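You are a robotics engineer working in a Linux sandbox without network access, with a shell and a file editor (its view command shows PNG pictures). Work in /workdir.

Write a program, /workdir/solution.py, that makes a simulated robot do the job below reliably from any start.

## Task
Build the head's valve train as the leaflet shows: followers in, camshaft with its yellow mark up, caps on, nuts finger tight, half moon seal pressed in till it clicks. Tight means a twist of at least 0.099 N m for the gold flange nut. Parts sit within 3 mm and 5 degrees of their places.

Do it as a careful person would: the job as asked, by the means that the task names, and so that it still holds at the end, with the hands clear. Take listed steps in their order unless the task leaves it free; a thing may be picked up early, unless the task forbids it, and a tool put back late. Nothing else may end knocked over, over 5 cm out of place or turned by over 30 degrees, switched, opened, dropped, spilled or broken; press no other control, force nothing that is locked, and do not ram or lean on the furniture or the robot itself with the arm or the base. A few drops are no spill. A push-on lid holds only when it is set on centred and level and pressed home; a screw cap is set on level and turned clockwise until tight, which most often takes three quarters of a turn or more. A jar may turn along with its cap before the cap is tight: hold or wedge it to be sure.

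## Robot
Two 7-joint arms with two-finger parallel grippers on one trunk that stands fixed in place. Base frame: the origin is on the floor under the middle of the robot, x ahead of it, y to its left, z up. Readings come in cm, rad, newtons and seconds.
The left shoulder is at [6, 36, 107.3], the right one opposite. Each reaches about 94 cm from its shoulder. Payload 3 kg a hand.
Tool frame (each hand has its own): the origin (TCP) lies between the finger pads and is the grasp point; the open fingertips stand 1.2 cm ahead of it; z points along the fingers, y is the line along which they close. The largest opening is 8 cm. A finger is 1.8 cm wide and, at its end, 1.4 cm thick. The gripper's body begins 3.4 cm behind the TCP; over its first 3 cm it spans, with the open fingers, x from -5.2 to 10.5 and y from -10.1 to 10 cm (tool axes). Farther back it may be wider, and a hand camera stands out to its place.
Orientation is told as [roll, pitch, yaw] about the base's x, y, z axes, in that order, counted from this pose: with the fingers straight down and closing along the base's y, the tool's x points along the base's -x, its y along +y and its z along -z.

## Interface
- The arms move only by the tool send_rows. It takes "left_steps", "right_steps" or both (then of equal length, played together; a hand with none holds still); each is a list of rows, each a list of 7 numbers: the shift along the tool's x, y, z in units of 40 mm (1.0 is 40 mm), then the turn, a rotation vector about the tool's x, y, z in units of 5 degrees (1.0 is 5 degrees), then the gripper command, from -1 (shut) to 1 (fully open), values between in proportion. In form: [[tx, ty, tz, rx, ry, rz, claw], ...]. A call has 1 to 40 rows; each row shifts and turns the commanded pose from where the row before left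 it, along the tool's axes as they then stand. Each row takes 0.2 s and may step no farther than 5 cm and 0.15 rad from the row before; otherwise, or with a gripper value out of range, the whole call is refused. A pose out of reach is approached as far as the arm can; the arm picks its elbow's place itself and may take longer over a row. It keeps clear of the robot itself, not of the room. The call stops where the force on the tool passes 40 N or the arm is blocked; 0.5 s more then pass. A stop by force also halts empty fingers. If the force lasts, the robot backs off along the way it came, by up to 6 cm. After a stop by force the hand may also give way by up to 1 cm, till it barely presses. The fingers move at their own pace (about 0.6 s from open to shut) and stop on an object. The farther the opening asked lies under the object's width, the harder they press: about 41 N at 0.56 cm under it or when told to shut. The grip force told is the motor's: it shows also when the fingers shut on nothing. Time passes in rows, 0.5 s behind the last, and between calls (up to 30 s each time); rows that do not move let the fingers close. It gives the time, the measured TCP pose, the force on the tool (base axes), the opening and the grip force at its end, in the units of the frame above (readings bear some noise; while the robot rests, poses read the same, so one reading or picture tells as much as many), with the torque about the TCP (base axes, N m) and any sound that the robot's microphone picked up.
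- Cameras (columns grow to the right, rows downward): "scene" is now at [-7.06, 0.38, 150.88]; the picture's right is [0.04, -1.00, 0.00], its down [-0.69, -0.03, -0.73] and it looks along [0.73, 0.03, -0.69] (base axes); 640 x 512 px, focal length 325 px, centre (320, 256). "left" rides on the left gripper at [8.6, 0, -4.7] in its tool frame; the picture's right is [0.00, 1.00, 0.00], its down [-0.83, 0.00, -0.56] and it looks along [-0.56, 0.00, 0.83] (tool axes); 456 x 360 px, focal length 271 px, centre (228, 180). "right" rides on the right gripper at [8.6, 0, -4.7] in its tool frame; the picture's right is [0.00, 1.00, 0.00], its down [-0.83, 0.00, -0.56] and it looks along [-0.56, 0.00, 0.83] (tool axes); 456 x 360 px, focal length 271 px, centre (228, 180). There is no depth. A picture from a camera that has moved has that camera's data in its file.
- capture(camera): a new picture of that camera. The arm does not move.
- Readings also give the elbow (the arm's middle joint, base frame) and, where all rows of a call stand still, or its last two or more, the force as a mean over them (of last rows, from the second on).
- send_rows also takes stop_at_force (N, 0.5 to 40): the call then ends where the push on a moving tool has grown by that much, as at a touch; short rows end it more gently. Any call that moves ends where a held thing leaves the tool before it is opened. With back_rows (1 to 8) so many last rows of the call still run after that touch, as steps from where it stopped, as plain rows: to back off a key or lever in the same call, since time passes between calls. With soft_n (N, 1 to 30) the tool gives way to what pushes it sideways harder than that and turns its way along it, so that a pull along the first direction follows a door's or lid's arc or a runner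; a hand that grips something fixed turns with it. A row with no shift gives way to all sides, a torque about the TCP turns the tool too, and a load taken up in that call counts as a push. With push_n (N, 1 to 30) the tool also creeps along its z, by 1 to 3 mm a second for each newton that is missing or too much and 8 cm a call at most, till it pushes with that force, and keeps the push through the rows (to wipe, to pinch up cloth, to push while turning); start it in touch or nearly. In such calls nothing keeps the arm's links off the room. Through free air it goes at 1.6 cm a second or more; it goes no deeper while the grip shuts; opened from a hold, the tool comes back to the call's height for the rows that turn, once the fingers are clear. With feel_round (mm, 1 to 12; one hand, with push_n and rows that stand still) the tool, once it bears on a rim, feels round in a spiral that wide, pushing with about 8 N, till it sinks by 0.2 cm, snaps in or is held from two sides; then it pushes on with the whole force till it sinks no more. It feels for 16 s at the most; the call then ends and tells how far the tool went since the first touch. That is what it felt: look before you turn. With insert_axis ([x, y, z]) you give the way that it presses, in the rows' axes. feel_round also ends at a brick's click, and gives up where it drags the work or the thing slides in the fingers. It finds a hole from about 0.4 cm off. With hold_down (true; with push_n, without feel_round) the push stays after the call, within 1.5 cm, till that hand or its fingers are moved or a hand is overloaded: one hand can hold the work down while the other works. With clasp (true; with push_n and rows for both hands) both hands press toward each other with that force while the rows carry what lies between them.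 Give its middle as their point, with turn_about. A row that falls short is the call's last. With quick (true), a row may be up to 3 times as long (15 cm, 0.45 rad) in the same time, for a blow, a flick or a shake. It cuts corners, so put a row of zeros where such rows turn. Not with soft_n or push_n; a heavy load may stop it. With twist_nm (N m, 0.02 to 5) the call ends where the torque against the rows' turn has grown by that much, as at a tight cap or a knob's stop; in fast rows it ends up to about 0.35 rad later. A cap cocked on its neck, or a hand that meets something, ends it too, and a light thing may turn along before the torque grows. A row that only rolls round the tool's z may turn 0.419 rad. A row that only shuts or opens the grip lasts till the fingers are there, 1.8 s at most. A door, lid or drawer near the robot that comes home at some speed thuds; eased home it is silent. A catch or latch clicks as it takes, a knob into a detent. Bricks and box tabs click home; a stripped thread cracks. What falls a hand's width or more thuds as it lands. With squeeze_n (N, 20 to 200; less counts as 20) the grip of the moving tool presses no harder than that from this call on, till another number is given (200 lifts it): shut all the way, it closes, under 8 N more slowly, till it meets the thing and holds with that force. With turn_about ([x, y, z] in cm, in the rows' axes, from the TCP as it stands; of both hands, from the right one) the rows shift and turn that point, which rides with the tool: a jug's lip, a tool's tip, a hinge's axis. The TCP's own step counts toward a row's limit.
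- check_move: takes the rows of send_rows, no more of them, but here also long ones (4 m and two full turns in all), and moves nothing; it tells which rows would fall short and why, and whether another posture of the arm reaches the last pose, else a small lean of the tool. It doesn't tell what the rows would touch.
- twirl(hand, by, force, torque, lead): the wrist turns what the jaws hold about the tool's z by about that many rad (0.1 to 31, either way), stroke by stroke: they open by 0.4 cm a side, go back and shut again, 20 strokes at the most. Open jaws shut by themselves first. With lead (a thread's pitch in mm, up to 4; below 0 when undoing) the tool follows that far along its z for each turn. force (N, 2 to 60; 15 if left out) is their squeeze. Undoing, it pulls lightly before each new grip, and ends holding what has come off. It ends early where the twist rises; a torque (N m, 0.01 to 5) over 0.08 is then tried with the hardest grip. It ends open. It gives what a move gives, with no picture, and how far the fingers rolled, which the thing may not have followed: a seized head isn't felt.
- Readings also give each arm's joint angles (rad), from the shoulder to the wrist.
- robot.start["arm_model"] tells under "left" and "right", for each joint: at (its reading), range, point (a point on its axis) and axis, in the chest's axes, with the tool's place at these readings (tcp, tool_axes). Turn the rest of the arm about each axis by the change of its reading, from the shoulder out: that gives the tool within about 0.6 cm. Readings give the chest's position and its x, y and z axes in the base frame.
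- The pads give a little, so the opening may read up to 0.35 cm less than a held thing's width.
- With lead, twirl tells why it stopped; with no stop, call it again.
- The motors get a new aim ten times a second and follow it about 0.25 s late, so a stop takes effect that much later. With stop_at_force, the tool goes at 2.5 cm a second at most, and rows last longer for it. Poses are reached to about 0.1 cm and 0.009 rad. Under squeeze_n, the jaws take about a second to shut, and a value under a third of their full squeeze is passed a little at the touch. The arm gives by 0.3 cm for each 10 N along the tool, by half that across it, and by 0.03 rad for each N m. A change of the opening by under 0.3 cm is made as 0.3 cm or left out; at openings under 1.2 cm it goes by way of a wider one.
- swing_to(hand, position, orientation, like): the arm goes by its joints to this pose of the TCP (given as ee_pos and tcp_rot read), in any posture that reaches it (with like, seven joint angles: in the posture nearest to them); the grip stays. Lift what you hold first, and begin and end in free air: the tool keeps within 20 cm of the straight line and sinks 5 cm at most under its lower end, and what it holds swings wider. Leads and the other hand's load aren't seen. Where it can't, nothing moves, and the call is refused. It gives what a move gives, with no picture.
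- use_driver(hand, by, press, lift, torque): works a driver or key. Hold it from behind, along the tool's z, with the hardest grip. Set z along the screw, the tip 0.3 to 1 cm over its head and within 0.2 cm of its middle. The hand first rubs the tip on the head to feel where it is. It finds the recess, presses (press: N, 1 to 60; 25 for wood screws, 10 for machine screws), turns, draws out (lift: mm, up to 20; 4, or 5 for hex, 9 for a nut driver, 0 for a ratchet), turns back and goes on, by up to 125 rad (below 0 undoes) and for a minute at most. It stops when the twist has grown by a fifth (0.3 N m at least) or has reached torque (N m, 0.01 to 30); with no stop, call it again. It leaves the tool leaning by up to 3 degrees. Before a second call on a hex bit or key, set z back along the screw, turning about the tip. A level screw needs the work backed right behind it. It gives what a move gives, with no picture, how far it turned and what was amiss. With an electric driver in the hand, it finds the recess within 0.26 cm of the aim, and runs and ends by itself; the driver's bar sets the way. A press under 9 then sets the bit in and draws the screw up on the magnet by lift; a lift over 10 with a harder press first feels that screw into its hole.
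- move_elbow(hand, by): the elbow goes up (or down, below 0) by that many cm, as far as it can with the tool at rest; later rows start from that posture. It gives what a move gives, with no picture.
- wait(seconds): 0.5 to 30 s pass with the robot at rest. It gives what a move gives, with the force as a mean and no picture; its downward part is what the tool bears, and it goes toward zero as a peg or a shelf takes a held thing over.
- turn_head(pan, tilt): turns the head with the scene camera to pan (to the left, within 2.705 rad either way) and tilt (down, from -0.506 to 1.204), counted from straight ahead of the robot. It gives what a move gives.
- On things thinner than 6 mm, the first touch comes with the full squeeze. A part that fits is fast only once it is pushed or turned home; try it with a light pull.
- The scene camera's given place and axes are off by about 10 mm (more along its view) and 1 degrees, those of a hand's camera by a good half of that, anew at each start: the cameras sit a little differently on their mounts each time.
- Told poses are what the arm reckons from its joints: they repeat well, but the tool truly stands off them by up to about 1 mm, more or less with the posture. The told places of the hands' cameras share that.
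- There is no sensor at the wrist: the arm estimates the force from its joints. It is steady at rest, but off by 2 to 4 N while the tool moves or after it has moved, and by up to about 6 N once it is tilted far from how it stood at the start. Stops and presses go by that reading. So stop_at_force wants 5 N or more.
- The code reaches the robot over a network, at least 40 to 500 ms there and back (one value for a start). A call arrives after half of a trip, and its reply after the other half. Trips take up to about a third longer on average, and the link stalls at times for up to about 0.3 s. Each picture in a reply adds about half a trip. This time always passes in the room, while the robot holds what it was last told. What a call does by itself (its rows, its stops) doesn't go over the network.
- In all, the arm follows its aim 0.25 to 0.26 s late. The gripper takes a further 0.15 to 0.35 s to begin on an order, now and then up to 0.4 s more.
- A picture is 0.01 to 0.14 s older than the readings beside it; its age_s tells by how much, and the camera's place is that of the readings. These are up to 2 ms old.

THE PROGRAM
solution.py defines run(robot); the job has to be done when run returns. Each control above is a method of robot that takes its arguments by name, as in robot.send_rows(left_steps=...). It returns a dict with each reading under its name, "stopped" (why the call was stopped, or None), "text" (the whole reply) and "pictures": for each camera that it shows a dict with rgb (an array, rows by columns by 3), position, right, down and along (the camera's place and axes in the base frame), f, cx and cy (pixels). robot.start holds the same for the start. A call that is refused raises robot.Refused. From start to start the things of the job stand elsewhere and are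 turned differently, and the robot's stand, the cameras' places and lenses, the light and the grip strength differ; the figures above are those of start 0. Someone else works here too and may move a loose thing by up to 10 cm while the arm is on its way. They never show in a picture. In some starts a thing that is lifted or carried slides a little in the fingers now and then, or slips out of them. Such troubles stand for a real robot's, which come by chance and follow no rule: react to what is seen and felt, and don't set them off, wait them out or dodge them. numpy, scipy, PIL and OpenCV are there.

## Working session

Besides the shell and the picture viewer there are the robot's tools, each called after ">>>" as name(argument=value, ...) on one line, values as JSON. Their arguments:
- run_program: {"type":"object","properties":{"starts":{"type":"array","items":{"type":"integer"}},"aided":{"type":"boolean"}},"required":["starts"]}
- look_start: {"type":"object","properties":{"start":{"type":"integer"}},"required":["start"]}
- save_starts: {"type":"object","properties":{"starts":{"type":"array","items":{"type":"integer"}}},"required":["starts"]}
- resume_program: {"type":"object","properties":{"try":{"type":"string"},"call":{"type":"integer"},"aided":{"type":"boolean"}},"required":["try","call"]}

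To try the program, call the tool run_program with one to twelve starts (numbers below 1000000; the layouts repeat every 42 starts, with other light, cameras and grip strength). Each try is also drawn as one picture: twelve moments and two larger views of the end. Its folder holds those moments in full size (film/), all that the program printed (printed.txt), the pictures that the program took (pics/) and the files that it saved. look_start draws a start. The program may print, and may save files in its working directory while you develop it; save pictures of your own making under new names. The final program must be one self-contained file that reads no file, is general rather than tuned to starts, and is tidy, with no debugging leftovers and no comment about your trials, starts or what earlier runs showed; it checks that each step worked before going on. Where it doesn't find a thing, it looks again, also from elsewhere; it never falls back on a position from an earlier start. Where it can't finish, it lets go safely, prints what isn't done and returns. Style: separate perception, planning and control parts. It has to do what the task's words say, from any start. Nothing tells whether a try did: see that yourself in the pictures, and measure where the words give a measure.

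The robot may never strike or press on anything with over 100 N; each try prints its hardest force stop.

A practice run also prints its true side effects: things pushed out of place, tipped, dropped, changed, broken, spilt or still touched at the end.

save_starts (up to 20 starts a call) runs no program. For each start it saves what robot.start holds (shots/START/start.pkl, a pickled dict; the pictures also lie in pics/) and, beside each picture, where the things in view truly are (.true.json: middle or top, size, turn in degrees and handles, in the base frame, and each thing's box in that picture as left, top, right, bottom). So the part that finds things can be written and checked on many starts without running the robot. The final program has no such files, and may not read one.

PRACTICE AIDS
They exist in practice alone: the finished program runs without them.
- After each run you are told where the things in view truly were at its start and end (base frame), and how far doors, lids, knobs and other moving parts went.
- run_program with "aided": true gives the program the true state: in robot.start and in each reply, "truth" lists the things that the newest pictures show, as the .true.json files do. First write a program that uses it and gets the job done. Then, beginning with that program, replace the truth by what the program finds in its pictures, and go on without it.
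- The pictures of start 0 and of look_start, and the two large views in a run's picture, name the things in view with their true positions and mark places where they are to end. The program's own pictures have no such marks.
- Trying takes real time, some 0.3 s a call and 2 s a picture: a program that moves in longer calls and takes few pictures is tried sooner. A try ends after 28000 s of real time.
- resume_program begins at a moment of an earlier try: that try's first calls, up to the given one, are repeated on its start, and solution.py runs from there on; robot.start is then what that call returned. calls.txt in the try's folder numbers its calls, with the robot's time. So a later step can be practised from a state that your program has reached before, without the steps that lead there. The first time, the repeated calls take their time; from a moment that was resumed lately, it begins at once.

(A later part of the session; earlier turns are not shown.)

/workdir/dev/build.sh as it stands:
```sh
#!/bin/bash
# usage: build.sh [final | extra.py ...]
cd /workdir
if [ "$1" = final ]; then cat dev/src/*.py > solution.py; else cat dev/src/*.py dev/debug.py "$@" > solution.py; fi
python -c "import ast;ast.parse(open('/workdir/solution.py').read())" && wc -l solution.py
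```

```bash
cd /workdir; cat dev/src/e_planning.py
```

```text
# ============================================================================
# Planning: which arm takes a part, with which grip, and along which way
# ============================================================================

REACH = 71.0
YAW_RANGE = 152
UNKNOWN_TOP = BENCH_Z + 5


def wrist_at(arm, poses):
    """Where the wrist's joints meet: behind the tool, and off its axis toward the shoulder."""
    axes = poses[..., :3, 2]
    behind = poses[..., :3, 3] - WRIST_BACK * axes
    inward = arm.shoulder - behind
    inward = inward - np.sum(inward * axes, -1, keepdims=True) * axes
    return behind + WRIST_OFFSET * inward / np.linalg.norm(inward, axis=-1, keepdims=True)


def stretch(arm, poses):
    """The distance from the shoulder to the wrist, which sets what the arm can reach."""
    return np.linalg.norm(wrist_at(arm, poses) - arm.shoulder, axis=-1)


def easy_yaw(arm, positions):
    """The tool's yaw at which the wrist is in the middle of its travel."""
    way = positions - arm.shoulder
    return np.degrees(np.arctan2(way[..., 1], way[..., 0])) - 45 * arm.sign


def wrist_turn(arm, poses):
    yaws = np.degrees(np.arctan2(-poses[..., 1, 0], -poses[..., 0, 0]))
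    return wrap(yaws - easy_yaw(arm, poses[..., :3, 3]))


def within_reach(arm, pose):
    """The pose, drawn toward the shoulder as far as the arm needs."""
    inward = (arm.shoulder - pose[:3, 3]) * [1, 1, 0]
    while stretch(arm, pose) > REACH + 0.2:
        pose = shift(*0.2 * inward / np.linalg.norm(inward)) @ pose
    return pose


def glide(arm, start, goal, step=4.0):
    """The poses along a straight line, with the wrist turning the way round that it can."""
    ends = []
    for pose in (start, goal):
        _, pitch, roll = Rotation.from_matrix((pose @ FINGERS_DOWN)[:3, :3]).as_euler("ZYX", degrees=True)
        ends.append(np.r_[pose[:3, 3], easy_yaw(arm, pose[:3, 3]) + wrist_turn(arm, pose), pitch, roll])
    change = ends[1] - ends[0]
    turn = np.hypot(abs(change[3]) + abs(change[5]), change[4])
    count = int(max(np.linalg.norm(change[:3]) / step, turn / 8)) + 1
    return [tool_pose(values[:3], *values[3:]) for values in np.linspace(*ends, count + 1)[1:]]


class Relief:
    """The heights of what stands on the bench, as a map in the head's frame."""

    CELL, HALF = 0.2, 60

    def __init__(self, parts, rest):
        tops = [(apply(pose, [[x + i * dx, y + j * dy, top] for i in (-1, 1) for j in (-1, 1)]))
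                for pose, blocks in [(np.eye(4), FIXED_BLOCKS), (RACK_POSE, RACK_BLOCKS), (rest, REST_BLOCKS)]
                if pose is not None for x, y, dx, dy, top in blocks]
        tops += [apply(part.pose, prism.corners) for part in parts for prism in part.shape.prisms]
        heights = np.full((round(2 * self.HALF / self.CELL),) * 2, BENCH_Z, np.float32)
        for corners in sorted(tops, key=lambda corners: corners[:, 2].max()):
            cv2.fillConvexPoly(heights, cv2.convexHull(self.cells(corners)), float(corners[:, 2].max()))
        self.lean = cv2.erode(heights, np.ones((3, 3), np.uint8))
        self.tight, self.roomy = (
            cv2.dilate(heights, cv2.getStructuringElement(cv2.MORPH_ELLIPSE, (size, size))) for size in (3, 13))

    def cells(self, points):
        cells = np.round((points[..., :2] + self.HALF) / self.CELL)
        return np.clip(cells, 0, 2 * self.HALF / self.CELL - 1).astype(np.int32)

    def hides(self, points, eye):
        """Which points lie in or behind something, as seen from the eye."""
        rays = points[..., None, :] + np.linspace(0, 0.9, 60)[:, None] ** 2 * (eye - points[..., None, :])
        columns, rows = np.moveaxis(self.cells(rays), -1, 0)
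        return np.any(rays[..., 2] < self.lean[rows, columns] - 0.25, -1)

    def room(self, points):
        """How high each set of points is over the map: reckoned tightly, and with a margin to the sides."""
        columns, rows = np.moveaxis(self.cells(points), -1, 0)
        return [(points[..., 2] - heights[rows, columns]).min(-1) for heights in (self.tight, self.roomy)]


def placed(poses, points):
    return points @ poses[:, :3, :3].transpose(0, 2, 1) + poses[:, None, :3, 3]


def hand_at(arm, poses):
    """For each tool pose, points on the hand's body and on the wrist."""
    return np.concatenate([placed(poses, HAND_BODY), wrist_at(arm, poses)[:, None] + WRIST_JOINT], 1)


def strain(arm, relief, poses, opening, reach=REACH):
    """How awkward each tool pose is; infinite where the arm cannot take it or the hand would hit something."""
    costs = np.full(len(poses), np.inf)
    stretches, turns = stretch(arm, poses), np.abs(wrist_turn(arm, poses))
    able = (stretches < reach) & (turns < YAW_RANGE)
    body = hand_at(arm, poses[able])
    (body_room, body_margin), (finger_room, _) = (
        relief.room(body), relief.room(placed(poses[able], finger_points(opening))))
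    lowest = body[..., 2].min(1)
    cost = (0.5 * np.maximum(stretches[able] - 69.5, 0) + 0.02 * np.maximum(turns[able] - 135, 0)
            + 0.4 * np.maximum(UNKNOWN_TOP - lowest, 0) + 0.5 * np.clip(0.3 - body_margin, 0, 1.5))
    costs[able] = np.where((body_room > 0) & (finger_room > 0) & (lowest > BENCH_Z + 1.6), cost, np.inf)
    for pose in arm.shunned:
        costs += 4 * np.all(np.abs(poses - pose)[:, :3] < [0.3, 0.3, 0.3, 1.5], (1, 2))
    return costs


def route(arm, relief, goal, load):
    """The poses from where the arm is to a goal: up as far as needed, across, and down."""
    start = arm.aim
    across = np.array([within_reach(arm, pose) for pose in [start] + glide(arm, start, goal, 1.0)])
    ahead = np.vstack([finger_points(arm.gap), finger_points(max(arm.gap, arm.opening)), load])
    points = np.concatenate([hand_at(arm, across), placed(across, ahead)], 1)
    clear = np.minimum(relief.room(points)[1], points[..., 2].min(1) - BENCH_Z - 1.3)
    height = np.max(across[:, 2, 3] + 1.5 - clear)
    first, last = (shift(z=max(0, height - pose[2, 3])) @ pose for pose in (start, goal))
    way = [within_reach(arm, pose) for pose in glide(arm, first, last)[:-1]] + [last]
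    if first[2, 3] > start[2, 3]:
        way = glide(arm, start, first, 2.0) + [first] + way
    if last[2, 3] > goal[2, 3]:
        way += [last] * 2 + glide(arm, last, goal, 2.0)
    return way


def looking_at(point, distance, yaw, pitch, roll=0):
    """The tool pose whose camera has a point in the middle of its free view."""
    tool = tool_pose((0, 0, 0), yaw, pitch, roll)
    return shift(*point - apply(tool @ CAMERA_MOUNT, [0, -distance * sin(8), distance * cos(8)])) @ tool


def plan_head_look(arm, relief, turn, pitch):
    """A tool pose with about this turn of the wrist and this pitch that shows many bolt holes, or None."""
    choices = np.array(list(itertools.product((0, -5, 5, -10, 10), (22, 26), range(-5, 56, 10), range(-30, 31, 15))))
    yaw = easy_yaw(arm, np.zeros(3)) - arm.sign * turn
    poses = np.array([looking_at([0, y, FLOOR_Z], distance, yaw, *lean) for y, distance, *lean in choices])
    cameras = poses @ CAMERA_MOUNT
    across, down, depth = np.moveaxis(placed(inverse(cameras), BOLT_HOLES), -1, 0)
    sights = cameras[:, None, :3, 3] - BOLT_HOLES
    steep = sights[..., 2] > cos(36) * np.linalg.norm(sights, axis=2)
    shown = np.sum(steep & (np.abs(across / depth) < 0.75) & (np.abs(down / depth + 0.13) < 0.44), 1)
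    costs = strain(arm, relief, shift(z=-3) @ poses, 8) + np.abs(choices[:, 2:] - [pitch, 0]) @ [0.12, 0.04] - shown
    costs[(shown < 3) | (stretch(arm, poses) > REACH)] = np.inf
    return poses[costs.argmin()] if np.isfinite(costs.min()) else None


def plan_look(arms, relief, point, distance):
    """The arm and the tool pose that look down on a point best."""
    options = []
    for arm in arms:
        leans = list(itertools.product(range(0, 360, 30), (42, 32, 20, 5)))
        poses = np.array([looking_at(point, distance, yaw, pitch) for yaw, pitch in leans])
        costs = strain(arm, relief, shift(z=-2) @ poses, 8) + 0.1 * (42 - np.array(leans)[:, 1])
        costs += np.abs(wrist_turn(arm, poses) - wrist_turn(arm, arm.aim)) / 200 + 0.7 * arm.parked
        options.append((costs.min(), arm, poses[costs.argmin()]))
    cost, arm, pose = min(options, key=lambda option: option[0])
    if not np.isfinite(cost):
        raise Trouble("no camera gets over that place")
    return arm, pose


def tips_on(point, yaw, pitch):
    """The tool pose in which the lowest edge of the shut fingers lies on a point."""
    tool = tool_pose((0, 0, 0), yaw, pitch)
    return shift(*point - apply(tool, [-0.9 * np.sign(pitch), 0, 1.2])) @ tool


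def plan_press(arms, relief, points, yaws):
    """The arm and the tool pose that set the shut fingers on one of some points most squarely."""
    choices = list(itertools.product(points, yaws, (0, -8, 8, -15, 15, -22, 22)))
    poses = np.array([tips_on(np.array(point), yaw, pitch) for point, yaw, pitch in choices])
    leans = np.array([abs(pitch) for _, _, pitch in choices])
    costs = np.array([strain(arm, relief, shift(z=0.4) @ poses, 0) + leans / 5 + arm.parked for arm in arms])
    if not np.isfinite(costs.min()):
        raise Trouble("no fingertip gets to that place")
    side, best = np.unravel_index(costs.argmin(), costs.shape)
    return arms[side], poses[best]


@dataclass
class Grip:
    """The tool's pose in a part's frame, and the part's width between the pads."""

    pose: np.ndarray
    width: float
    cost: float


def grip_from_above(tips, yaw, pitch, width):
    """A grip on a part's z axis with the fingertips' lowest corner at a given height."""
    height = tips + 1.2 * cos(pitch) + 0.9 * abs(sin(pitch))
    return Grip(tool_pose((0, 0, height), yaw, pitch), width, (pitch / 22) ** 2)


PITCHES = (0, -8, 8, -15, 15, -22, 22, -27, 27, 32)
GRIPS = {
    FOLLOWER: [grip_from_above(1.65, 0, pitch, 3.0) for pitch in PITCHES],
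    CAP: [grip_from_above(1.3, 0, pitch, 1.6) for pitch in PITCHES],
    NUT: [grip_from_above(0.3, 0, pitch, 1.3) for pitch in PITCHES],
    SEAL: [grip_from_above(-0.85, 0, pitch, 1.3) for pitch in PITCHES]
    + [grip_from_above(-0.45 - abs(pitch) / 90, 90, pitch, 3.35) for pitch in PITCHES[:5]],
    CAMSHAFT: [Grip(tool_pose((0, -4.75, 0), yaw, 0, roll) @ shift(z=-0.3), 2.2, (roll / 30) ** 2)
               for yaw in (90, -90) for roll in range(-45, 46, 5)],
}
OPEN_TO_TAKE, OPEN_TO_LEAVE = 1.3, 0.7


def alike(kind, pose):
    """All the poses in which a part looks as it does in this one."""
    return np.array([pose @ spin(z=angle) for angle in range(0, 360, kind.symmetry)])


def rate_grips(arms, relief, kind, pose, grips, slack):
    """For each arm and grip, the cost of the best tool pose at a part in this pose, and that tool pose."""
    costs, tools = [], []
    for arm, grip in itertools.product(arms, grips):
        poses = alike(kind, pose) @ grip.pose
        cost = strain(arm, relief, poses, grip.width + slack) + np.abs(wrist_turn(arm, poses)) / 500
        costs.append(cost.min() + grip.cost / 2)
        tools.append(poses[cost.argmin()])
    return np.array(costs), tools


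@dataclass
class Leg:
    """One carry of a part: to its goal or, if it is not the last leg, to a place on the bench."""

    arm: object
    grip: Grip
    take: np.ndarray
    leave: np.ndarray
    last: bool
    cost: float


def best_leg(arms, grips, takes, leaves, last, further=0.0):
    costs = takes[0] + leaves[0]
    best = costs.argmin()
    arm, grip = list(itertools.product(arms, grips))[best]
    return Leg(arm, grip, takes[1][best], leaves[1][best], last, costs[best] + further)


def plan_direct(arms, relief, part, goal):
    grips = GRIPS[part.kind]
    takes = rate_grips(arms, relief, part.kind, part.pose, grips, OPEN_TO_TAKE)
    return best_leg(arms, grips, takes, rate_grips(arms, relief, part.kind, goal, grips, OPEN_TO_LEAVE), True)


def resting_places(arms, relief, kind, spots):
    """Upright poses on bare bench, the handiest for both arms first."""
    size = np.linalg.norm((kind.shape.points - kind.shape.centre)[:, :2], axis=1).max()
    spots = spots[spots[:, 2] > size + 0.5]
    rims = np.c_[spots[:, :2], np.full(len(spots), BENCH_Z + 0.1)][:, None] + np.c_[arc(size), np.zeros(24)]
    spots = spots[relief.room(rims)[1] > 0]
    far = np.max([np.linalg.norm(spots[:, :2] - arm.shoulder[:2], axis=1) for arm in arms], 0)
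    chosen = []
    for spot in spots[np.argsort(np.maximum(far, 76) - 3 * np.minimum(spots[:, 2] - size, 2))]:
        if len(chosen) < 50 and all(np.linalg.norm(spot[:2] - other[:2]) > 1.8 for other in chosen):
            chosen.append(spot)
    return [(Part(kind, np.eye(4)).resting(x, y, BENCH_Z, yaw).pose, max(0, 1.5 + size - room))
            for x, y, room in chosen for yaw in range(0, kind.symmetry, 30)]


def plan_relay(arms, relief, part, goal, spots):
    """The first of two legs by way of the bench, for a change of arm or of grip."""
    kind, grips = part.kind, GRIPS[part.kind]
    takes = rate_grips(arms, relief, kind, part.pose, grips, OPEN_TO_TAKE)
    leaves = rate_grips(arms, relief, kind, goal, grips, OPEN_TO_LEAVE)
    legs = []
    for place, cramped in resting_places(arms, relief, kind, spots):
        between = rate_grips(arms, relief, kind, place, grips, OPEN_TO_TAKE + 0.4)
        leg = best_leg(arms, grips, takes, between, False, np.min(between[0] + leaves[0]) + cramped)
        legs += [leg] if np.isfinite(leg.cost) else []
        if len(legs) >= 12:
            break
    return min(legs, key=lambda leg: leg.cost, default=None)


@dataclass
class Strokes:
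    """How a nut is turned: from the first yaw clockwise by the sweep, again and again."""

    arm: object
    pitch: float
    first: float
    sweep: float


def nut_tool(stud, tips, yaw, pitch):
    return shift(*stud[:2]) @ grip_from_above(tips, yaw, pitch, 1.3).pose


def plan_strokes(arms, relief, stud, tips):
    """The arm and the lean that turn a nut farthest in one stroke with the least lean."""
    options = []
    turns = np.arange(-150, 151, 10)
    for arm, pitch in itertools.product(arms, (0, -5, -10, -15, -20, -24, 10, 20, 28)):
        yaws = easy_yaw(arm, stud) + turns
        poses = np.array([nut_tool(stud, tips, yaw, pitch) for yaw in yaws])
        costs = strain(arm, relief, poses, 2.2, REACH - 0.6 if pitch else REACH)
        for sweep in (60, 120, 180, 240):
            windows = np.lib.stride_tricks.sliding_window_view(costs + np.abs(turns) / 1000, sweep // 10 + 1).max(1)
            cost = windows.min() + 180 / sweep + (pitch / 18) ** 2 + 0.5 * bool(pitch) + 0.3 * arm.parked
            options.append((cost, Strokes(arm, pitch, yaws[windows.argmin()] + sweep, sweep)))
    cost, strokes = min(options, key=lambda option: option[0])
    if not np.isfinite(cost):
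        raise Trouble("no arm can turn the nut")
    return strokes
```

```bash
cd /workdir; cat dev/src/g_job.py
```

```text
# ============================================================================
# The job
# ============================================================================

@dataclass
class Fit:
    """How a kind of part goes in.

    Over its seat, it meets the head at one height, is safely inside below another and is let go at a third.
    """

    seats: list
    meets: float
    inside: float
    let_go: float
    squeeze: float


FITS = {
    FOLLOWER: Fit([shift(0, y, -4.35) for y in sorted(BORES)], 1.75, 1.5, 1.3, 60),
    CAMSHAFT: Fit([shift()], 1.5, 0.25, 0.0, 60),
    CAP: Fit([shift(0, y, 0) for y in BEARINGS], 3.1, 2.5, 1.1, 60),
    NUT: Fit([shift(x, y, 2) for y in BEARINGS for x in (-STUD_X, STUD_X)], 1.1, 0.92, 0.7, 60),
    SEAL: Fit([shift(0, NOTCH_Y, 0)], 0.9, 0.72, 0.6, 25),
}
LIKENESS = {FOLLOWER: 0.36, CAMSHAFT: 0.16, CAP: 0.45, NUT: 0.28, SEAL: 0.18}
NO_LOAD = np.zeros((0, 3))


class Bench:
    """What is known of the bench, and the looking that keeps this up to date."""

    LOOK_FIRST = {FOLLOWER: (-7, 23), CAMSHAFT: (-15, -1), NUT: (-14, -26), CAP: (-4, -26), SEAL: (5, -26)}
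    LOOK_NEXT = [(-16, 20), (3, 26), (-16, 9), (-16, -12), (-8, -38), (4, -38)]

    def __init__(self, robot):
        readings = dict(robot.start)
        self.arms = [Arm(robot, side, readings) for side in ("left", "right")]
        self.parts = []
        self.rest = None
        self.surveys = []
        self.mistaken = []

    def relief(self, without=None):
        return Relief([part for part in self.parts if part is not without], self.rest)

    def loose(self, kind):
        return [part for part in self.parts if part.kind is kind and not part.fitted]

    def missing(self, kind):
        return len(FITS[kind].seats) - sum(part.kind is kind for part in self.parts)

    def park(self, arm):
        if not arm.parked:
            arm.follow(route(arm, self.relief(), arm.parking, NO_LOAD))
            arm.parked = True

    def bring(self, arm, goal, carried=None, load=NO_LOAD):
        """Moves an arm clear of everything to a pose, with the other one out of the way."""
        for other in self.arms:
            if other is not arm:
                self.park(other)
        arm.parked = False
        arm.follow(route(arm, self.relief(carried), goal, load))

    def find_head(self):
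        """Looks down on the bench here and there till the head shows, and makes it the frame."""
        for arm in self.arms:
            arm.go(arm.parking, 4)
            arm.parked = True
        for x, y in [(74, -4), (74, -17), (66, -34), (74, 9), (72, 24), (62, 40), (58, -14), (58, 8), (66, -52)]:
            arm = self.arms[y < 0]
            arm.go(looking_at(np.array([x, y, 82.0]), 32.5, -180 * arm.sign, 36), 4)
            head = find_head(arm.look())
            if head is not None:
                arm.parked = False
                for each in self.arms:
                    each.rebase(head)
                return
            arm.go(arm.parking, 4)
        raise Trouble("the head is nowhere to be seen")

    def calibrate(self, arm):
        """Looks at the head from several sides and touches its wall, to learn where it and the camera are."""
        calibration = Calibration()
        for turn, pitch in [(135, 45), (100, 5), (55, 35), (5, 5), (-45, 35), (-95, 15), (-135, 35), (-20, 25),
                            (75, 15), (120, 25), (140, 5)]:
            pose = plan_head_look(arm, self.relief(), turn, pitch)
            if pose is not None:
                self.bring(arm, pose)
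                calibration.add(arm.look())
            if len(calibration.sightings) >= 6:
                break
        if len(calibration.sightings) < 4 or calibration.misfit > 0.2:
            raise Trouble(f"the {arm.side} camera does not make out the head")
        _, pose = plan_press([arm], self.relief(), [(-5.85, y, 0) for y in (-13, -4.75, 4.75, 13)], range(0, 360, 30))
        arm.close(20)
        self.bring(arm, calibration.head @ shift(z=2.5) @ pose)
        height, _ = arm.press(calibration.head @ pose, (0.9, -0.9), 6)
        if abs(height) < 0.6:
            calibration.fix_height(calibration.head[2, 3] + height)
        arm.rebase(calibration.head)
        arm.mount = calibration.mount
        arm.opening = 8.0

    def overlook(self, point, distance):
        arm, pose = plan_look(self.arms, self.relief(), point, distance)
        arm.opening = 8.0
        self.bring(arm, pose)
        return arm.look()

    def survey(self, kind, x, y):
        """Looks down on a patch of the bench and notes the loose parts of a kind on it anew."""
        centre = np.array([x, y, BENCH_Z + (1.1 if kind is CAMSHAFT else 0.6)])
        view = self.overlook(centre, 27)
        self.surveys.append(view)
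        self.parts = [part for part in self.parts if part not in self.loose(kind)
                      or np.linalg.norm((part.centre - centre)[:2]) > 17 or not view.shows(part.centre, 20)]
        for model in [Part(kind, np.eye(4), cradled) for cradled in ((True, False) if kind is SEAL else (False,))]:
            if self.missing(kind):
                self.scan(model, view, centre)
        if self.rest is None and self.loose(CAMSHAFT):
            self.rest = self.loose(CAMSHAFT)[0].pose

    def scan(self, model, view, centre):
        """Notes the parts in the model's posture that a picture shows, the clearest first."""
        kind = model.kind
        found = spot_parts(model, view, centre, 18, 3 if kind is CAMSHAFT else 6 + 2 * self.missing(kind))
        found = [align(part, [view], sighted_freedoms(part, view, 0.3, 0.7)) for part in found]
        for part in found:
            part.clarity = likeness(part, [view])
        for part in sorted(found, key=lambda part: -part.clarity):
            mistakes = sum(other.kind is kind and np.linalg.norm(part.centre - other.centre) < 1 for other in self.mistaken)
            if self.missing(kind) and part.clarity > LIKENESS[kind] and mistakes < 2 and self.has_room(part, view):
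                self.parts.append(part)

    def has_room(self, part, view):
        """Whether a part can be there, or would lie in or behind something else."""
        relief = Relief(self.parts, None if part.kind is CAMSHAFT else self.rest)
        inner = apply(part.pose, part.shape.centre + 0.7 * (part.shape.points[::5] - part.shape.centre))
        return relief.hides(inner, view.eye).mean() < 0.15

    def search(self, kind, near=None):
        """Surveys the bench, from a likely place outward, till every part of a kind is accounted for."""
        near = self.LOOK_FIRST[kind] if near is None else tuple(near[:2])
        places = {near, *self.LOOK_FIRST.values(), *self.LOOK_NEXT}
        for x, y in sorted(places, key=lambda place: np.hypot(*np.subtract(place, near))):
            if self.missing(kind):
                self.survey(kind, x, y)

    def measure(self, part, arm, take):
        """Finds a part's exact pose in two close pictures, on the way down to it."""
        kind = part.kind
        guesses = [part]
        if kind is CAMSHAFT:
            views = [self.overlook(apply(part.pose, [0, y, 0]), 19) for y in (3, -12)]
        else:
            views = []
            for height in (9, 3.5):
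                self.bring(arm, within_reach(arm, shift(z=height) @ take))
                views.append(arm.look())
            guesses += spot_parts(part, views[0], np.r_[part.centre[:2], part.foot], 2, 1)
        guesses = [align(guess, views, sighted_freedoms(guess, views[0], 0.35, 1.1)) for guess in guesses]
        seen = max(guesses, key=lambda guess: likeness(guess, views))
        if min(likeness(seen, [view]) for view in views) < LIKENESS[kind]:
            self.mistaken.append(part)
            raise Lost(f"the {kind.name} is not where it was")
        part.pose = seen.pose
        if kind is CAMSHAFT:
            part.pose = part.pose @ spin(y=mark_angle(part.pose, views[1]) or 0)

    def height_over_seat(self, part, seat, view):
        """How far a part stands over its seat in a picture, or None if it does not show there."""
        view.relief = self.relief(part)
        reach = FITS[part.kind].meets / 2
        seen = part.at(shift(0, 0, seat[2, 3] + reach - part.pose[2, 3]) @ part.pose)
        seen = align(seen, [view], loose_freedoms(0.08, reach + 0.3, 30 if part.kind is NUT else 1))
        return seen.pose[2, 3] - seat[2, 3] if likeness(seen, [view]) > 0.6 * LIKENESS[part.kind] else None


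class Hold:
    """A part in an arm's fingers, with its pose in the tool's frame."""

    def __init__(self, arm, part, pose):
        self.arm, self.part = arm, part
        view = arm.look()
        along = np.r_[np.cross([0, 0, 0.6], arm.pose[:3, 1]), 0, 0, 0]
        self.pose = inverse(arm.pose) @ align(part.at(arm.pose @ pose), [view], [along]).pose
        self.looked = self.seen(self.pose, view, 1)[0]

    def seen(self, guess, view, doubt):
        part = align(self.part.at(view.tool @ guess), [view], doubt * np.array(held_freedoms(view.tool)))
        return inverse(view.tool) @ part.pose, agreement(part, view)

    def check(self):
        """Looks whether the part has slid in the fingers since it was taken, and allows for that."""
        if self.arm.gap < 0.5:
            raise Lost(f"the {self.part.kind.name} is not in the fingers")
        view = self.arm.look()
        looked, _ = max((self.seen(self.looked, view, doubt) for doubt in (1, 2.5)), key=lambda fit: fit[1])
        slide = looked @ inverse(self.looked)
        centre = apply(self.pose, self.part.shape.centre)
        if np.linalg.norm(apply(slide, centre) - centre) > 0.08 or angle_between(slide[:3, 2], np.eye(3)[2]) > 2.5:
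            self.pose, self.looked = slide @ self.pose, looked


class Job:
    """The steps of the leaflet, each made of moves that are checked as they go."""

    TRIES = 8

    def __init__(self, robot):
        self.bench = Bench(robot)
        self.arms = self.bench.arms
        self.done = []

    def prepare(self):
        bench = self.bench
        bench.find_head()
        for arm in sorted(self.arms, key=lambda arm: arm.parked):
            bench.calibrate(arm)
        for kind in (FOLLOWER, CAMSHAFT, CAP, NUT):
            bench.search(kind)

    def plan(self, parts, goal):
        """The part that gets to the goal most easily, and its next leg."""
        bench = self.bench
        options = [(part, plan_direct(self.arms, bench.relief(part), part, goal)) for part in parts]
        part, leg = min(options, key=lambda option: option[1].cost)
        if leg.cost < 4 or (part.kind is CAMSHAFT and np.isfinite(leg.cost)):
            return part, leg
        spots = bare_spots(bench.surveys[-6:])
        for other in sorted(parts, key=lambda part: min(np.linalg.norm(part.centre - arm.shoulder) for arm in self.arms)):
            relay = plan_relay(self.arms, bench.relief(other), other, goal, spots)
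            if relay is not None and relay.cost + 1 < leg.cost:
                return other, relay
        if not np.isfinite(leg.cost):
            raise Trouble(f"no way to bring a {part.kind.name} to its place")
        return part, leg

    def grasp(self, part, leg):
        """Closes the fingers on a part; returns its pose in the tool's frame."""
        arm, width = leg.arm, leg.grip.width
        arm.opening = min(8.0, width + OPEN_TO_TAKE)
        self.bench.bring(arm, shift(z=3.5) @ leg.take)
        arm.go(shift(z=2.6 if part.kind is CAMSHAFT else 1.4) @ leg.take)
        if arm.touch(leg.take, 9, 0.4) and arm.pose[2, 3] > leg.take[2, 3] + 0.2:
            arm.shunned.append(leg.take)
            arm.rise(3)
            raise Lost(f"something is in the way at the {part.kind.name}")
        arm.close(FITS[part.kind].squeeze)
        if not -0.4 < arm.gap - width < 0.12:
            self.let_go(arm)
            raise Lost(f"the fingers did not get the {part.kind.name} properly")
        off = (inverse(leg.take) @ arm.pose)[:3, 3]
        return shift(-off[0], 0, -off[2]) @ inverse(leg.grip.pose)

    def let_go(self, arm):
        arm.open_to(arm.gap + OPEN_TO_LEAVE + 0.1)
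        arm.rise(4.5)

    def carry(self, hold, place, above):
        """Brings a held part over a place; returns the tool's pose for leaving it there."""
        arm, part = hold.arm, hold.part
        load = apply(hold.pose, part.shape.points[::3])
        self.bench.bring(arm, shift(z=above) @ place @ inverse(hold.pose), part, load)
        hold.check()
        leave = place @ inverse(hold.pose)
        arm.go(shift(z=above - 0.4) @ leave)
        return leave

    def set_down(self, hold, place):
        """Lowers a held part onto whatever is under this place, and lets go."""
        arm = hold.arm
        leave = self.carry(hold, place, 2.2)
        arm.touch(shift(z=-0.6) @ leave, 6)
        hold.part.pose = arm.pose @ hold.pose
        self.let_go(arm)

    def insert(self, hold, place):
        """Lowers a held part into its seat, feeling for the way in if it meets a rim, and lets go."""
        arm, kind = hold.arm, hold.part.kind
        fit = FITS[kind]
        for width_mm in (3, 4, 5):
            leave = self.carry(hold, place, fit.meets - fit.let_go + 1.0)
            arm.touch(shift(z=-0.25 * (kind in (NUT, CAMSHAFT))) @ leave, 12 if kind is CAMSHAFT else 6)
            if arm.pose[2, 3] - leave[2, 3] > fit.inside - fit.let_go:
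                arm.feel_in(width_mm)
            if arm.pose[2, 3] - leave[2, 3] < fit.inside - fit.let_go:
                hold.part.pose = shift(z=-fit.let_go) @ place
                self.let_go(arm)
                return
        raise Trouble(f"the {kind.name} does not go in")

    def move(self, part, leg):
        """Takes a part along one leg; if it cannot be left at the end, it is put back."""
        held = self.grasp(part, leg)
        part.cradled = False
        hold = Hold(leg.arm, part, held)
        leg.arm.go(shift(z=1.6) @ leg.arm.aim, 0.6)
        try:
            (self.insert if leg.last else self.set_down)(hold, leg.leave @ inverse(leg.grip.pose))
        except Lost:
            raise
        except Trouble:
            leg.arm.shunned.append(leg.leave)
            self.set_down(hold, part.pose)
            raise

    def deliver(self, kind, seat):
        """Gets some part of a kind into a seat, whatever happens to it on the way."""
        bench, goal = self.bench, shift(z=FITS[kind].let_go) @ seat
        for _ in range(self.TRIES):
            if not bench.loose(kind):
                bench.search(kind)
            if not bench.loose(kind):
                raise Trouble(f"no {kind.name} is to be seen")
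            part, leg = self.plan(bench.loose(kind), goal)
            try:
                leg.arm.opening = min(8.0, leg.grip.width + OPEN_TO_TAKE + 1.5)
                bench.measure(part, leg.arm, leg.take)
                part, leg = self.plan([part], goal)
                self.move(part, leg)
                if leg.last:
                    return part, leg.arm
            except Lost as trouble:
                print(trouble)
                bench.parts.remove(part)
                bench.search(kind, leg.arm.pose[:2, 3])
            except Trouble as trouble:
                print(trouble)
        raise Trouble(f"gave up on a {kind.name}")

    def push_down(self, part, seat, arm):
        """Checks that a part is down in its seat, and helps it down with a fingertip if it is not."""
        top = apply(seat, [0, 0, part.shape.points[:, 2].max()])
        for _ in range(3):
            height = self.bench.height_over_seat(part, seat, arm.look())
            if height is None:
                raise Trouble(f"the {part.kind.name} does not show in its place")
            if height < 0.3:
                return
            arm, pose = plan_press(self.arms, self.bench.relief(), [top + [0, 0, height]], range(0, 360, 30))
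            arm.close(20)
            self.bench.bring(arm, shift(z=2) @ pose)
            arm.press(pose, (1, -height - 0.3), 12)
            arm.opening = 5.0
            arm.rise(4)
        raise Trouble(f"the {part.kind.name} does not go down into its seat")

    def true_up(self, camshaft):
        """Rolls the camshaft in its bearings till its mark is up."""
        for _ in range(6):
            view = self.bench.overlook(np.array([0, SPROCKET_Y + 3, 0]), 17)
            seen = align(camshaft.at(np.eye(4)), [view], loose_freedoms(0.3, 0.3, 0.5))
            roll = mark_angle(seen.pose, view)
            if agreement(seen, view) < 0.6 * LIKENESS[CAMSHAFT] or np.linalg.norm(seen.pose[:3, 3]) > 0.35:
                raise Trouble("the camshaft does not lie in its bearings")
            if roll is not None and abs(roll) < 2.5:
                return
            turned = camshaft.at(spin(y=np.clip(25 if roll is None else roll, -25, 25)))
            leg = plan_direct(self.arms, self.bench.relief(camshaft), turned, np.eye(4))
            if not np.isfinite(leg.cost):
                break
            self.grasp(turned, leg)
            leg.arm.go(leg.leave)
            self.let_go(leg.arm)
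        raise Trouble("the camshaft's mark is not up")

    def run_down(self, nut):
        """Turns a nut clockwise till the fingers slip over its corners."""
        stud, lowest = nut.pose[:3, 3], 2.4
        strokes = plan_strokes(self.arms, self.bench.relief(nut), stud, lowest)
        arm, pitch, last = strokes.arm, strokes.pitch, strokes.first - strokes.sweep
        step = 7.5 if pitch else 20

        def turning(start, end, tips):
            count = int(np.ceil(abs(end - start) / step - 1e-6))
            return [nut_tool(stud, tips, yaw, pitch) for yaw in np.linspace(start, end, count + 1)[1:]]

        yaw = strokes.first - (strokes.first - yaw_of(nut.pose)) % 60
        turned, tips, slips = 0.0, 3.0, 0
        arm.opening = 2.3
        self.bench.bring(arm, nut_tool(stud, tips + 2, yaw, pitch))
        arm.go(nut_tool(stud, tips + 1, yaw, pitch))
        if arm.touch(nut_tool(stud, tips, yaw, pitch), 9):
            raise Trouble("the fingers do not get round the nut")
        arm.close(FITS[NUT].squeeze)
        flats, back = arm.gap, []
        if not 1.1 < flats < 1.34:
            raise Trouble("the fingers did not get the nut by its flats")
        while slips < 2:
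            if turned > 9 * 360:
                raise Trouble("the nut turns and turns without getting tight")
            pressed = tips - (0.12 if turned < 540 else 0.03)
            halfway = max(last, yaw - 30)
            arm.play(back + [nut_tool(stud, pressed, yaw, pitch)] + turning(yaw, halfway, pressed))
            gaps = [arm.gap]
            arm.play(turning(halfway, last, pressed) + [nut_tool(stud, pressed, last, pitch)])
            gaps.append(arm.gap)
            if min(gaps) < 1.0 or arm.off_aim():
                raise Trouble("the fingers lost the nut")
            slips = slips + 1 if max(gaps) > flats + 0.06 else 0
            turned += 0 if slips else yaw - last
            tips, yaw = max(lowest, 3.0 - 0.125 * turned / 360), strokes.first
            back = [2.2] + turning(last, yaw, pressed) + [nut_tool(stud, tips, yaw, pitch)] * 2 + [0.0]
        arm.open_to(2.3)
        arm.rise(3)
        if turned < 3.5 * 360:
            raise Trouble("the nut jams before it is down")

    def press_home(self, seal):
        """Presses the seal with the shut fingertips till it clicks."""
        arm, flush = plan_press(self.arms, self.bench.relief(), [seal.pose[:3, 3] + [0, 0.25, 0]], (90, -90))
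        arm.close(20)
        self.bench.bring(arm, shift(z=2.5) @ flush)
        for force in (25, 38):
            _, told = arm.press(flush, (1.3, -1.3), force)
            if "click" in told:
                break
        arm.opening = 5.0
        arm.rise(4)
        if "click" not in told:
            raise Trouble("the seal does not click")

    def fit(self, kind, seat):
        part, arm = self.deliver(kind, seat)
        part.fitted = True
        if kind is CAMSHAFT:
            self.true_up(part)
        elif kind is NUT:
            self.run_down(part)
        elif kind is SEAL:
            self.press_home(part)
        else:
            self.push_down(part, seat, arm)

    def build(self):
        self.prepare()
        for kind, fit in FITS.items():
            for seat in fit.seats:
                self.fit(kind, seat)
                self.done.append(kind)

    def withdraw(self):
        for arm in self.arms:
            self.bench.park(arm)


def run(robot):
    job = Job(robot)
    try:
        job.build()
    except Trouble as trouble:
        print("stopped:", trouble)
    job.withdraw()
    for kind, fit in FITS.items():
        if job.done.count(kind) < len(fit.seats):
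            print(f"not done: {len(fit.seats) - job.done.count(kind)} x {kind.name}")
```

```bash
cd /workdir; cat dev/debug.py dev/lib.py dev/ed.py dev/plan_test.py; ls runs | tail -30
```

```text
# ---- DEV WRAPPER (not part of the final file) ----
import pickle as _pk, time as _tm, traceback as _tb
np.set_printoptions(precision=2, suppress=True, linewidth=200)
_LOG = []
_STATE = {"job": None, "ctx": []}
def _now():
    j = _STATE["job"]
    return j.arms[0].readings.get("time", 0) if j else 0
def _say(*a):
    _print(f"[{_now():7.1f}]", "  " * len(_STATE["ctx"]), *a, flush=True, file=_FILE)
_print, _FILE = print, open("log.txt", "w")
def print(*a):
    _say("PRINT", *a); _print(f"[{_now():.0f}]", *[str(x)[:700] for x in a])
def _p(T):
    e = Rotation.from_matrix(T[:3, :3]).as_euler("ZYX", degrees=True)
    return f"({T[0,3]:.2f} {T[1,3]:.2f} {T[2,3]:.2f} | {e[0]:.1f} {e[1]:.1f} {e[2]:.1f})"
def _t(T):
    return _p(T @ FINGERS_DOWN)
def _fmt(a):
    if isinstance(a, Part): return f"{a.kind.name}{_p(a.pose)}"
    if isinstance(a, Kind): return a.name
    if isinstance(a, Arm): return a.side
    if isinstance(a, Leg): return f"Leg[{a.arm.side} take{_t(a.take)} leave{_t(a.leave)} last={a.last} w={a.grip.width} cost={a.cost:.2f}]"
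    if isinstance(a, View): return f"view{getattr(a,'number','?')}"
    if isinstance(a, np.ndarray) and a.shape == (4, 4): return _p(a)
    if isinstance(a, (list, tuple)): return "[" + ", ".join(_fmt(x) for x in a) + "]"
    if isinstance(a, (float, np.floating)): return f"{a:.3f}"
    return str(a)[:120]
def _trace(cls, name, args=True, result=True):
    f = getattr(cls, name)
    def g(self, *a, **k):
        _say(">", name, " ".join(_fmt(x) for x in a) if args else "")
        _STATE["ctx"].append(name); c = _tm.process_time()
        try:
            r = f(self, *a, **k)
        finally:
            _STATE["ctx"].pop()
        if result and r is not None: _say("<", name, _fmt(r), f"cpu {_tm.process_time()-c:.1f}")
        return r
    setattr(cls, name, g)
_TRUE = {"cam follower": "follower", "new camshaft": "camshaft", "cam cap": "cap", "gold flange nut": "nut"}
def _look(self):
    reply = self.robot.capture(camera=self.side)
    pic = reply["pictures"][self.side]
    v = View(pic, self.pose, self.mount, self.gap); v.number = len(_LOG); v.truth = reply.get("truth")
    j = _STATE["job"]
    _LOG.append(dict(rgb=pic["rgb"], f=pic["f"], cx=pic["cx"], cy=pic["cy"], tool=self.pose, mount=self.mount, origin=self.origin,
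                     side=self.side, truth=reply.get("truth"), ctx=list(_STATE["ctx"]), time=_now(), gap=self.gap,
                     parts=[(p.kind.name, p.pose.copy(), p.fitted) for p in j.bench.parts], rest=j.bench.rest))
    _say(f"look {v.number} {self.side} {_t(self.pose)}")
    return v
Arm.look = _look
_play = Arm.play
def _play2(self, steps, **o):
    _STATE["calls"] = _STATE.get("calls", 0) + (len(steps) + 39) // 40
    try:
        r = _play(self, steps, **o)
    finally:
        R = self.readings; s = self.side
        snd = [l for l in R.get("text", "").split("\n") if any(w in l.lower() for w in ("sound", "hear", "click", "thud", "crack", "microphone"))]
        if o or R["stopped"] or snd or VERBOSE:
            _say(f"#{_STATE['calls'] + len(_LOG)}", s, len(steps), o, _t(self.pose), "gap", self.gap, "F", R[s + "_ft_force"], "|", (R["stopped"] or "")[:70], snd or "")
    return r
Arm.play = _play2
VERBOSE = False
for _c, _ns in [(Bench, "find_head calibrate survey search measure height_over_seat"), (Hold, "seen"), (Arm, "press"), (Job, "plan grasp set_down insert push_down true_up run_down press_home fit")]:
    for _n in _ns.split():
        if hasattr(_c, _n): _trace(_c, _n)
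_likeness = likeness
def likeness(part, views):
    r = _likeness(part, views)
    if r > 0.7 * LIKENESS[part.kind] or _STATE["ctx"][-1:] != ["survey"]:
        _say("likeness", _fmt(part), _fmt(views), f"{r:.2f}")
    return r
_mark = mark_angle
def mark_angle(pose, view):
    r = _mark(pose, view)
    if _STATE["ctx"][-1:] == ["true_up"]: _say("mark", _p(pose), r)
    return r
_solve = Calibration.solve
def _solve2(self):
    _solve(self); _say("calib", len(self.sightings), [len(s[1]) for s in self.sightings], "head", _p(self.head), "mount", _p(inverse(CAMERA_MOUNT) @ self.mount), f"misfit {self.misfit:.3f}")
Calibration.solve = _solve2
_init = Job.__init__
def _init2(self, robot):
    _init(self, robot); _STATE["job"] = self
Job.__init__ = _init2
_run = run
def run(robot):
    try:
        _run(robot)
    except Exception:
        print(_tb.format_exc())
    finally:
        j = _STATE["job"]
        _pk.dump(dict(views=_LOG, origins=[a.origin for a in j.arms], mounts=[a.mount for a in j.arms],
                      parts=[(p.kind.name, p.pose, p.fitted) for p in j.bench.parts], rest=j.bench.rest), open("log.pkl", "wb"))
        _say("END cpu", _tm.process_time())
import sys,glob,pickle,json,os
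_src=''.join(open(f).read() for f in sorted(glob.glob('/workdir/dev/src/*.py')))
exec(compile(_src,'/workdir/dev/all.py','exec'))
open('/workdir/dev/all.py','w').write(_src)
np.set_printoptions(precision=3,suppress=True,linewidth=170)
def save(n,im): cv2.imwrite(f"/workdir/view/{n}.png",np.clip(np.ascontiguousarray(im[...,::-1]),0,255).astype(np.uint8) if im.ndim==3 else im)
def camview(p):
    T=np.eye(4); T[:3,:3]=Rotation.from_matrix(np.stack([p['right'],p['down'],p['along']],1)).as_matrix(); T[:3,3]=p['position']
    return View(p,T,np.eye(4),99)
def overlay(shape,pose,view,size=340,g=.7,text='',draw=True,pad=1.25):
    rows=shape.seen_from(apply(inverse(pose),view.eye)); uv=view.project(apply(pose,rows[:,0]))
    c=(uv.min(0)+uv.max(0))/2; h=min(240,(uv.max(0)-uv.min(0)).max()/2*pad+4); k=size/2/h
    M=np.array([[k,0,size/2-k*c[0]],[0,k,size/2-k*c[1]]])
    im=cv2.warpAffine(view.rgb,M,(size,size),flags=cv2.INTER_CUBIC); im=(255*(np.clip(im,0,255)/255)**g).astype(np.uint8)
    if draw:
        for u in uv*k+M[:,2]: cv2.circle(im,(int(round(u[0])),int(round(u[1]))),1 if size>250 else 0,(255,0,0),-1)
    cv2.putText(im,text,(3,14),0,.45,(0,255,0),1); return im
def grid(ims,cols,n='a'):
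    ims=list(ims)
    while len(ims)%cols: ims.append(0*ims[0])
    save(n,np.vstack([np.hstack(ims[i:i+cols]) for i in range(0,len(ims),cols)]))
def load(run):
    import glob as _g
    d=sorted(_g.glob(f'/workdir/runs/{run:03d}_*'))[0] if isinstance(run,int) else '/workdir/runs/'+run
    L=pickle.load(open(d+'/log.pkl','rb')); L['dir']=d
    class _V:
        def __init__(s): s.c={}
        def __len__(s): return len(L['views'])
        def __getitem__(s,i):
            if i not in s.c:
                r=L['views'][i]; v=View(r,r['tool'],r['mount'],r['gap']); v.rec=r; v.number=i; s.c[i]=v
            return s.c[i]
    L['V']=_V()
    return L
KINDS={k.name:k for k in (FOLLOWER,CAMSHAFT,CAP,NUT,SEAL)}
import re
def sub(f,a,b):
    import glob
    p=glob.glob('/workdir/dev/src/'+f+'*')[0]; s=open(p).read(); assert s.count(a)==1,(f,s.count(a),a); open(p,'w').write(s.replace(a,b))
def redef(f,name,new,indent=0):
    """replace def/class `name` (at given indent) by new text"""
    import glob
    p=glob.glob('/workdir/dev/src/'+f+'*')[0]; L=open(p).read().split('\n'); pad=' '*indent
    idx=[i for i,l in enumerate(L) if re.match(pad+r'(def|class) '+name+r'\b',l)]; assert len(idx)==1,(name,idx)
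    i=idx[0]; j=i+1
    while j<len(L) and (not L[j].strip() or L[j].startswith(pad+' ')): j+=1
    while not L[j-1].strip(): j-=1
    while L[i-1].startswith(pad+'@'): i-=1
    if new: L[i:j]=new.strip('\n').split('\n')
    else:
        while j<len(L) and not L[j].strip(): j+=1
        del L[i:j]
    open(p,'w').write('\n'.join(L))
exec(open('/workdir/dev/lib.py').read())
import time
class FakeRobot:
    start=None
def layout(s):
    T={}
    for f in glob.glob(f'/workdir/shots/{s}/pics/*.true.json'):
        for t in json.load(open(f))['things']: T[(t['name'],tuple(t['centre']))]=t
    return list(T.values())
HEADS={**{s:(79.54,-11) for s in (6,11,14,28,40,41)},7:(79.54,8.5),20:(79.54,-20),16:(66.54,-36)}
def setup(s):
    r=FakeRobot(); r.start=pickle.load(open(f'/workdir/shots/{s}/start.pkl','rb'))
    job=Job(r); b=job.bench
    H={7:(79.54,9),20:(79.54,-21),16:(64.54,-36)}.get(s,HEADS.get(s,(79.54,-1)))
    o=shift(*H,84.05)
    for a in job.arms: a.rebase(o)
    things=layout(s); N={"cam follower":FOLLOWER,"new camshaft":CAMSHAFT,"cam cap":CAP,"gold flange nut":NUT}
    for t in things:
        if t['name'] in N:
            k=N[t['name']]; b.parts.append(Part(k,inverse(o)@shift(*t['centre'])@spin(z=t['yaw']+90)@shift(*-k.shape.centre)))
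    return job,o
if __name__=='__main__':
  for s in map(int,sys.argv[1:]):
    job,o=setup(s); b=job.bench
    print(s,[len(b.loose(k)) for k in FITS],end=' ')
  print()
002_start1
005_start0
006_start0
007_start0
008_start0
009_start0
010_start0
011_start0
012_start0
013_start0
014_start0
015_start0
016_start0
017_start0
018_start0
019_start0
020_start0
021_start0
022_start0
022_start16
022_start20
022_start7
023_start0
023_start14
023_start16
023_start20
023_start3
023_start7
```

View /workdir/start0/pics/000_scene.png

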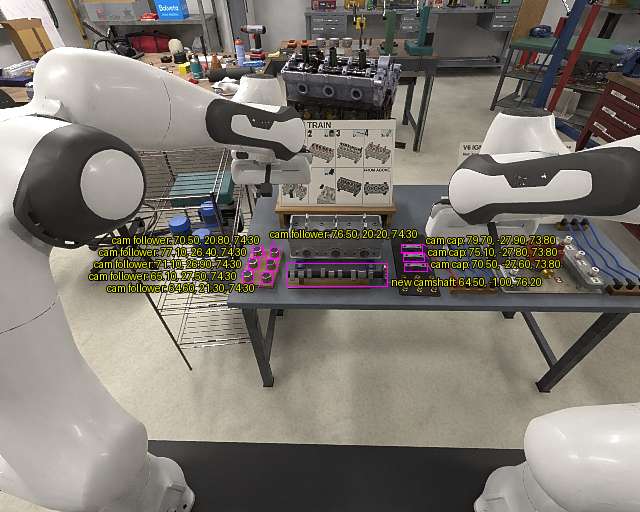

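```bash
cd /workdir; dev/build.sh
```

```text
1652 solution.py
```

>>> run_program(starts=[0], aided=true)

```text
start 0: the program ran to its end; ended at 303 s after 137 calls; force stops 0; side effects: none; picture: runs/024_start0/film.png
truly, at the start (base frame, cm): cam follower middle [65.1, 27.5, 74.3], turned -95.0 degrees; cam follower middle [64.6, 21.3, 74.3], turned -95.0 degrees; cam follower middle [71.1, 26.9, 74.3], turned -95.0 degrees; cam follower middle [70.5, 20.8, 74.3], turned -95.0 degrees; cam follower middle [77.1, 26.4, 74.3], turned -95.0 degrees; cam follower middle [76.5, 20.2, 74.3], turned -95.0 degrees; new camshaft middle [64.5, -1.0, 76.2], turned -90.0 degrees; cam cap middle [70.5, -27.6, 73.8], turned -2.0 degrees; cam cap middle [75.1, -27.8, 73.8], turned -2.0 degrees; cam cap middle [79.7, -27.9, 73.8], turned -2.0 degrees; gold flange nut middle [61.4, -22.9, 73.3], turned -92.0 degrees; gold flange nut middle [61.3, -27.4, 73.3], turned -92.0 degrees; gold flange nut middle [61.2, -31.9, 73.3], turned -92.0 degrees; gold flange nut middle [66.0, -23.0, 73.3], turned -92.0 degrees; gold flange nut middle [65.9, -27.5, 73.3], turned -92.0 degrees; gold flange nut middle [65.8, -32.0, 73.3], turned -92.0 degrees
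truly, at the end (base frame, cm): cam follower middle [79.5, -7.9, 81.0], turned -101.0 degrees; cam follower middle [79.5, -13.3, 81.0], turned -33.0 degrees; cam follower middle [79.5, -3.7, 81.0], turned -87.0 degrees; cam follower middle [70.5, 20.8, 74.3], turned -95.0 degrees; cam follower middle [77.1, 26.4, 74.3], turned -95.0 degrees; cam follower middle [76.5, 20.2, 74.3], turned -95.0 degrees; new camshaft middle [64.5, -1.0, 76.2], turned -90.0 degrees; cam cap middle [70.5, -27.6, 73.8], turned -2.0 degrees; cam cap middle [75.1, -27.8, 73.8], turned -2.0 degrees; cam cap middle [79.7, -27.9, 73.8], turned -2.0 degrees; gold flange nut middle [61.4, -22.9, 73.3], turned -92.0 degrees; gold flange nut middle [61.3, -27.4, 73.3], turned -92.0 degrees; gold flange nut middle [61.2, -31.9, 73.3], turned -92.0 degrees; gold flange nut middle [66.0, -23.0, 73.3], turned -92.0 degrees; gold flange nut middle [65.9, -27.5, 73.3], turned -92.0 degrees; gold flange nut middle [65.8, -32.0, 73.3], turned -92.0 degrees
[292] stopped: no way to bring a follower to its place
[303] not done: 3 x follower
[303] not done: 1 x camshaft
[303] not done: 3 x cap
[303] not done: 6 x nut
[303] not done: 1 x seal
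```

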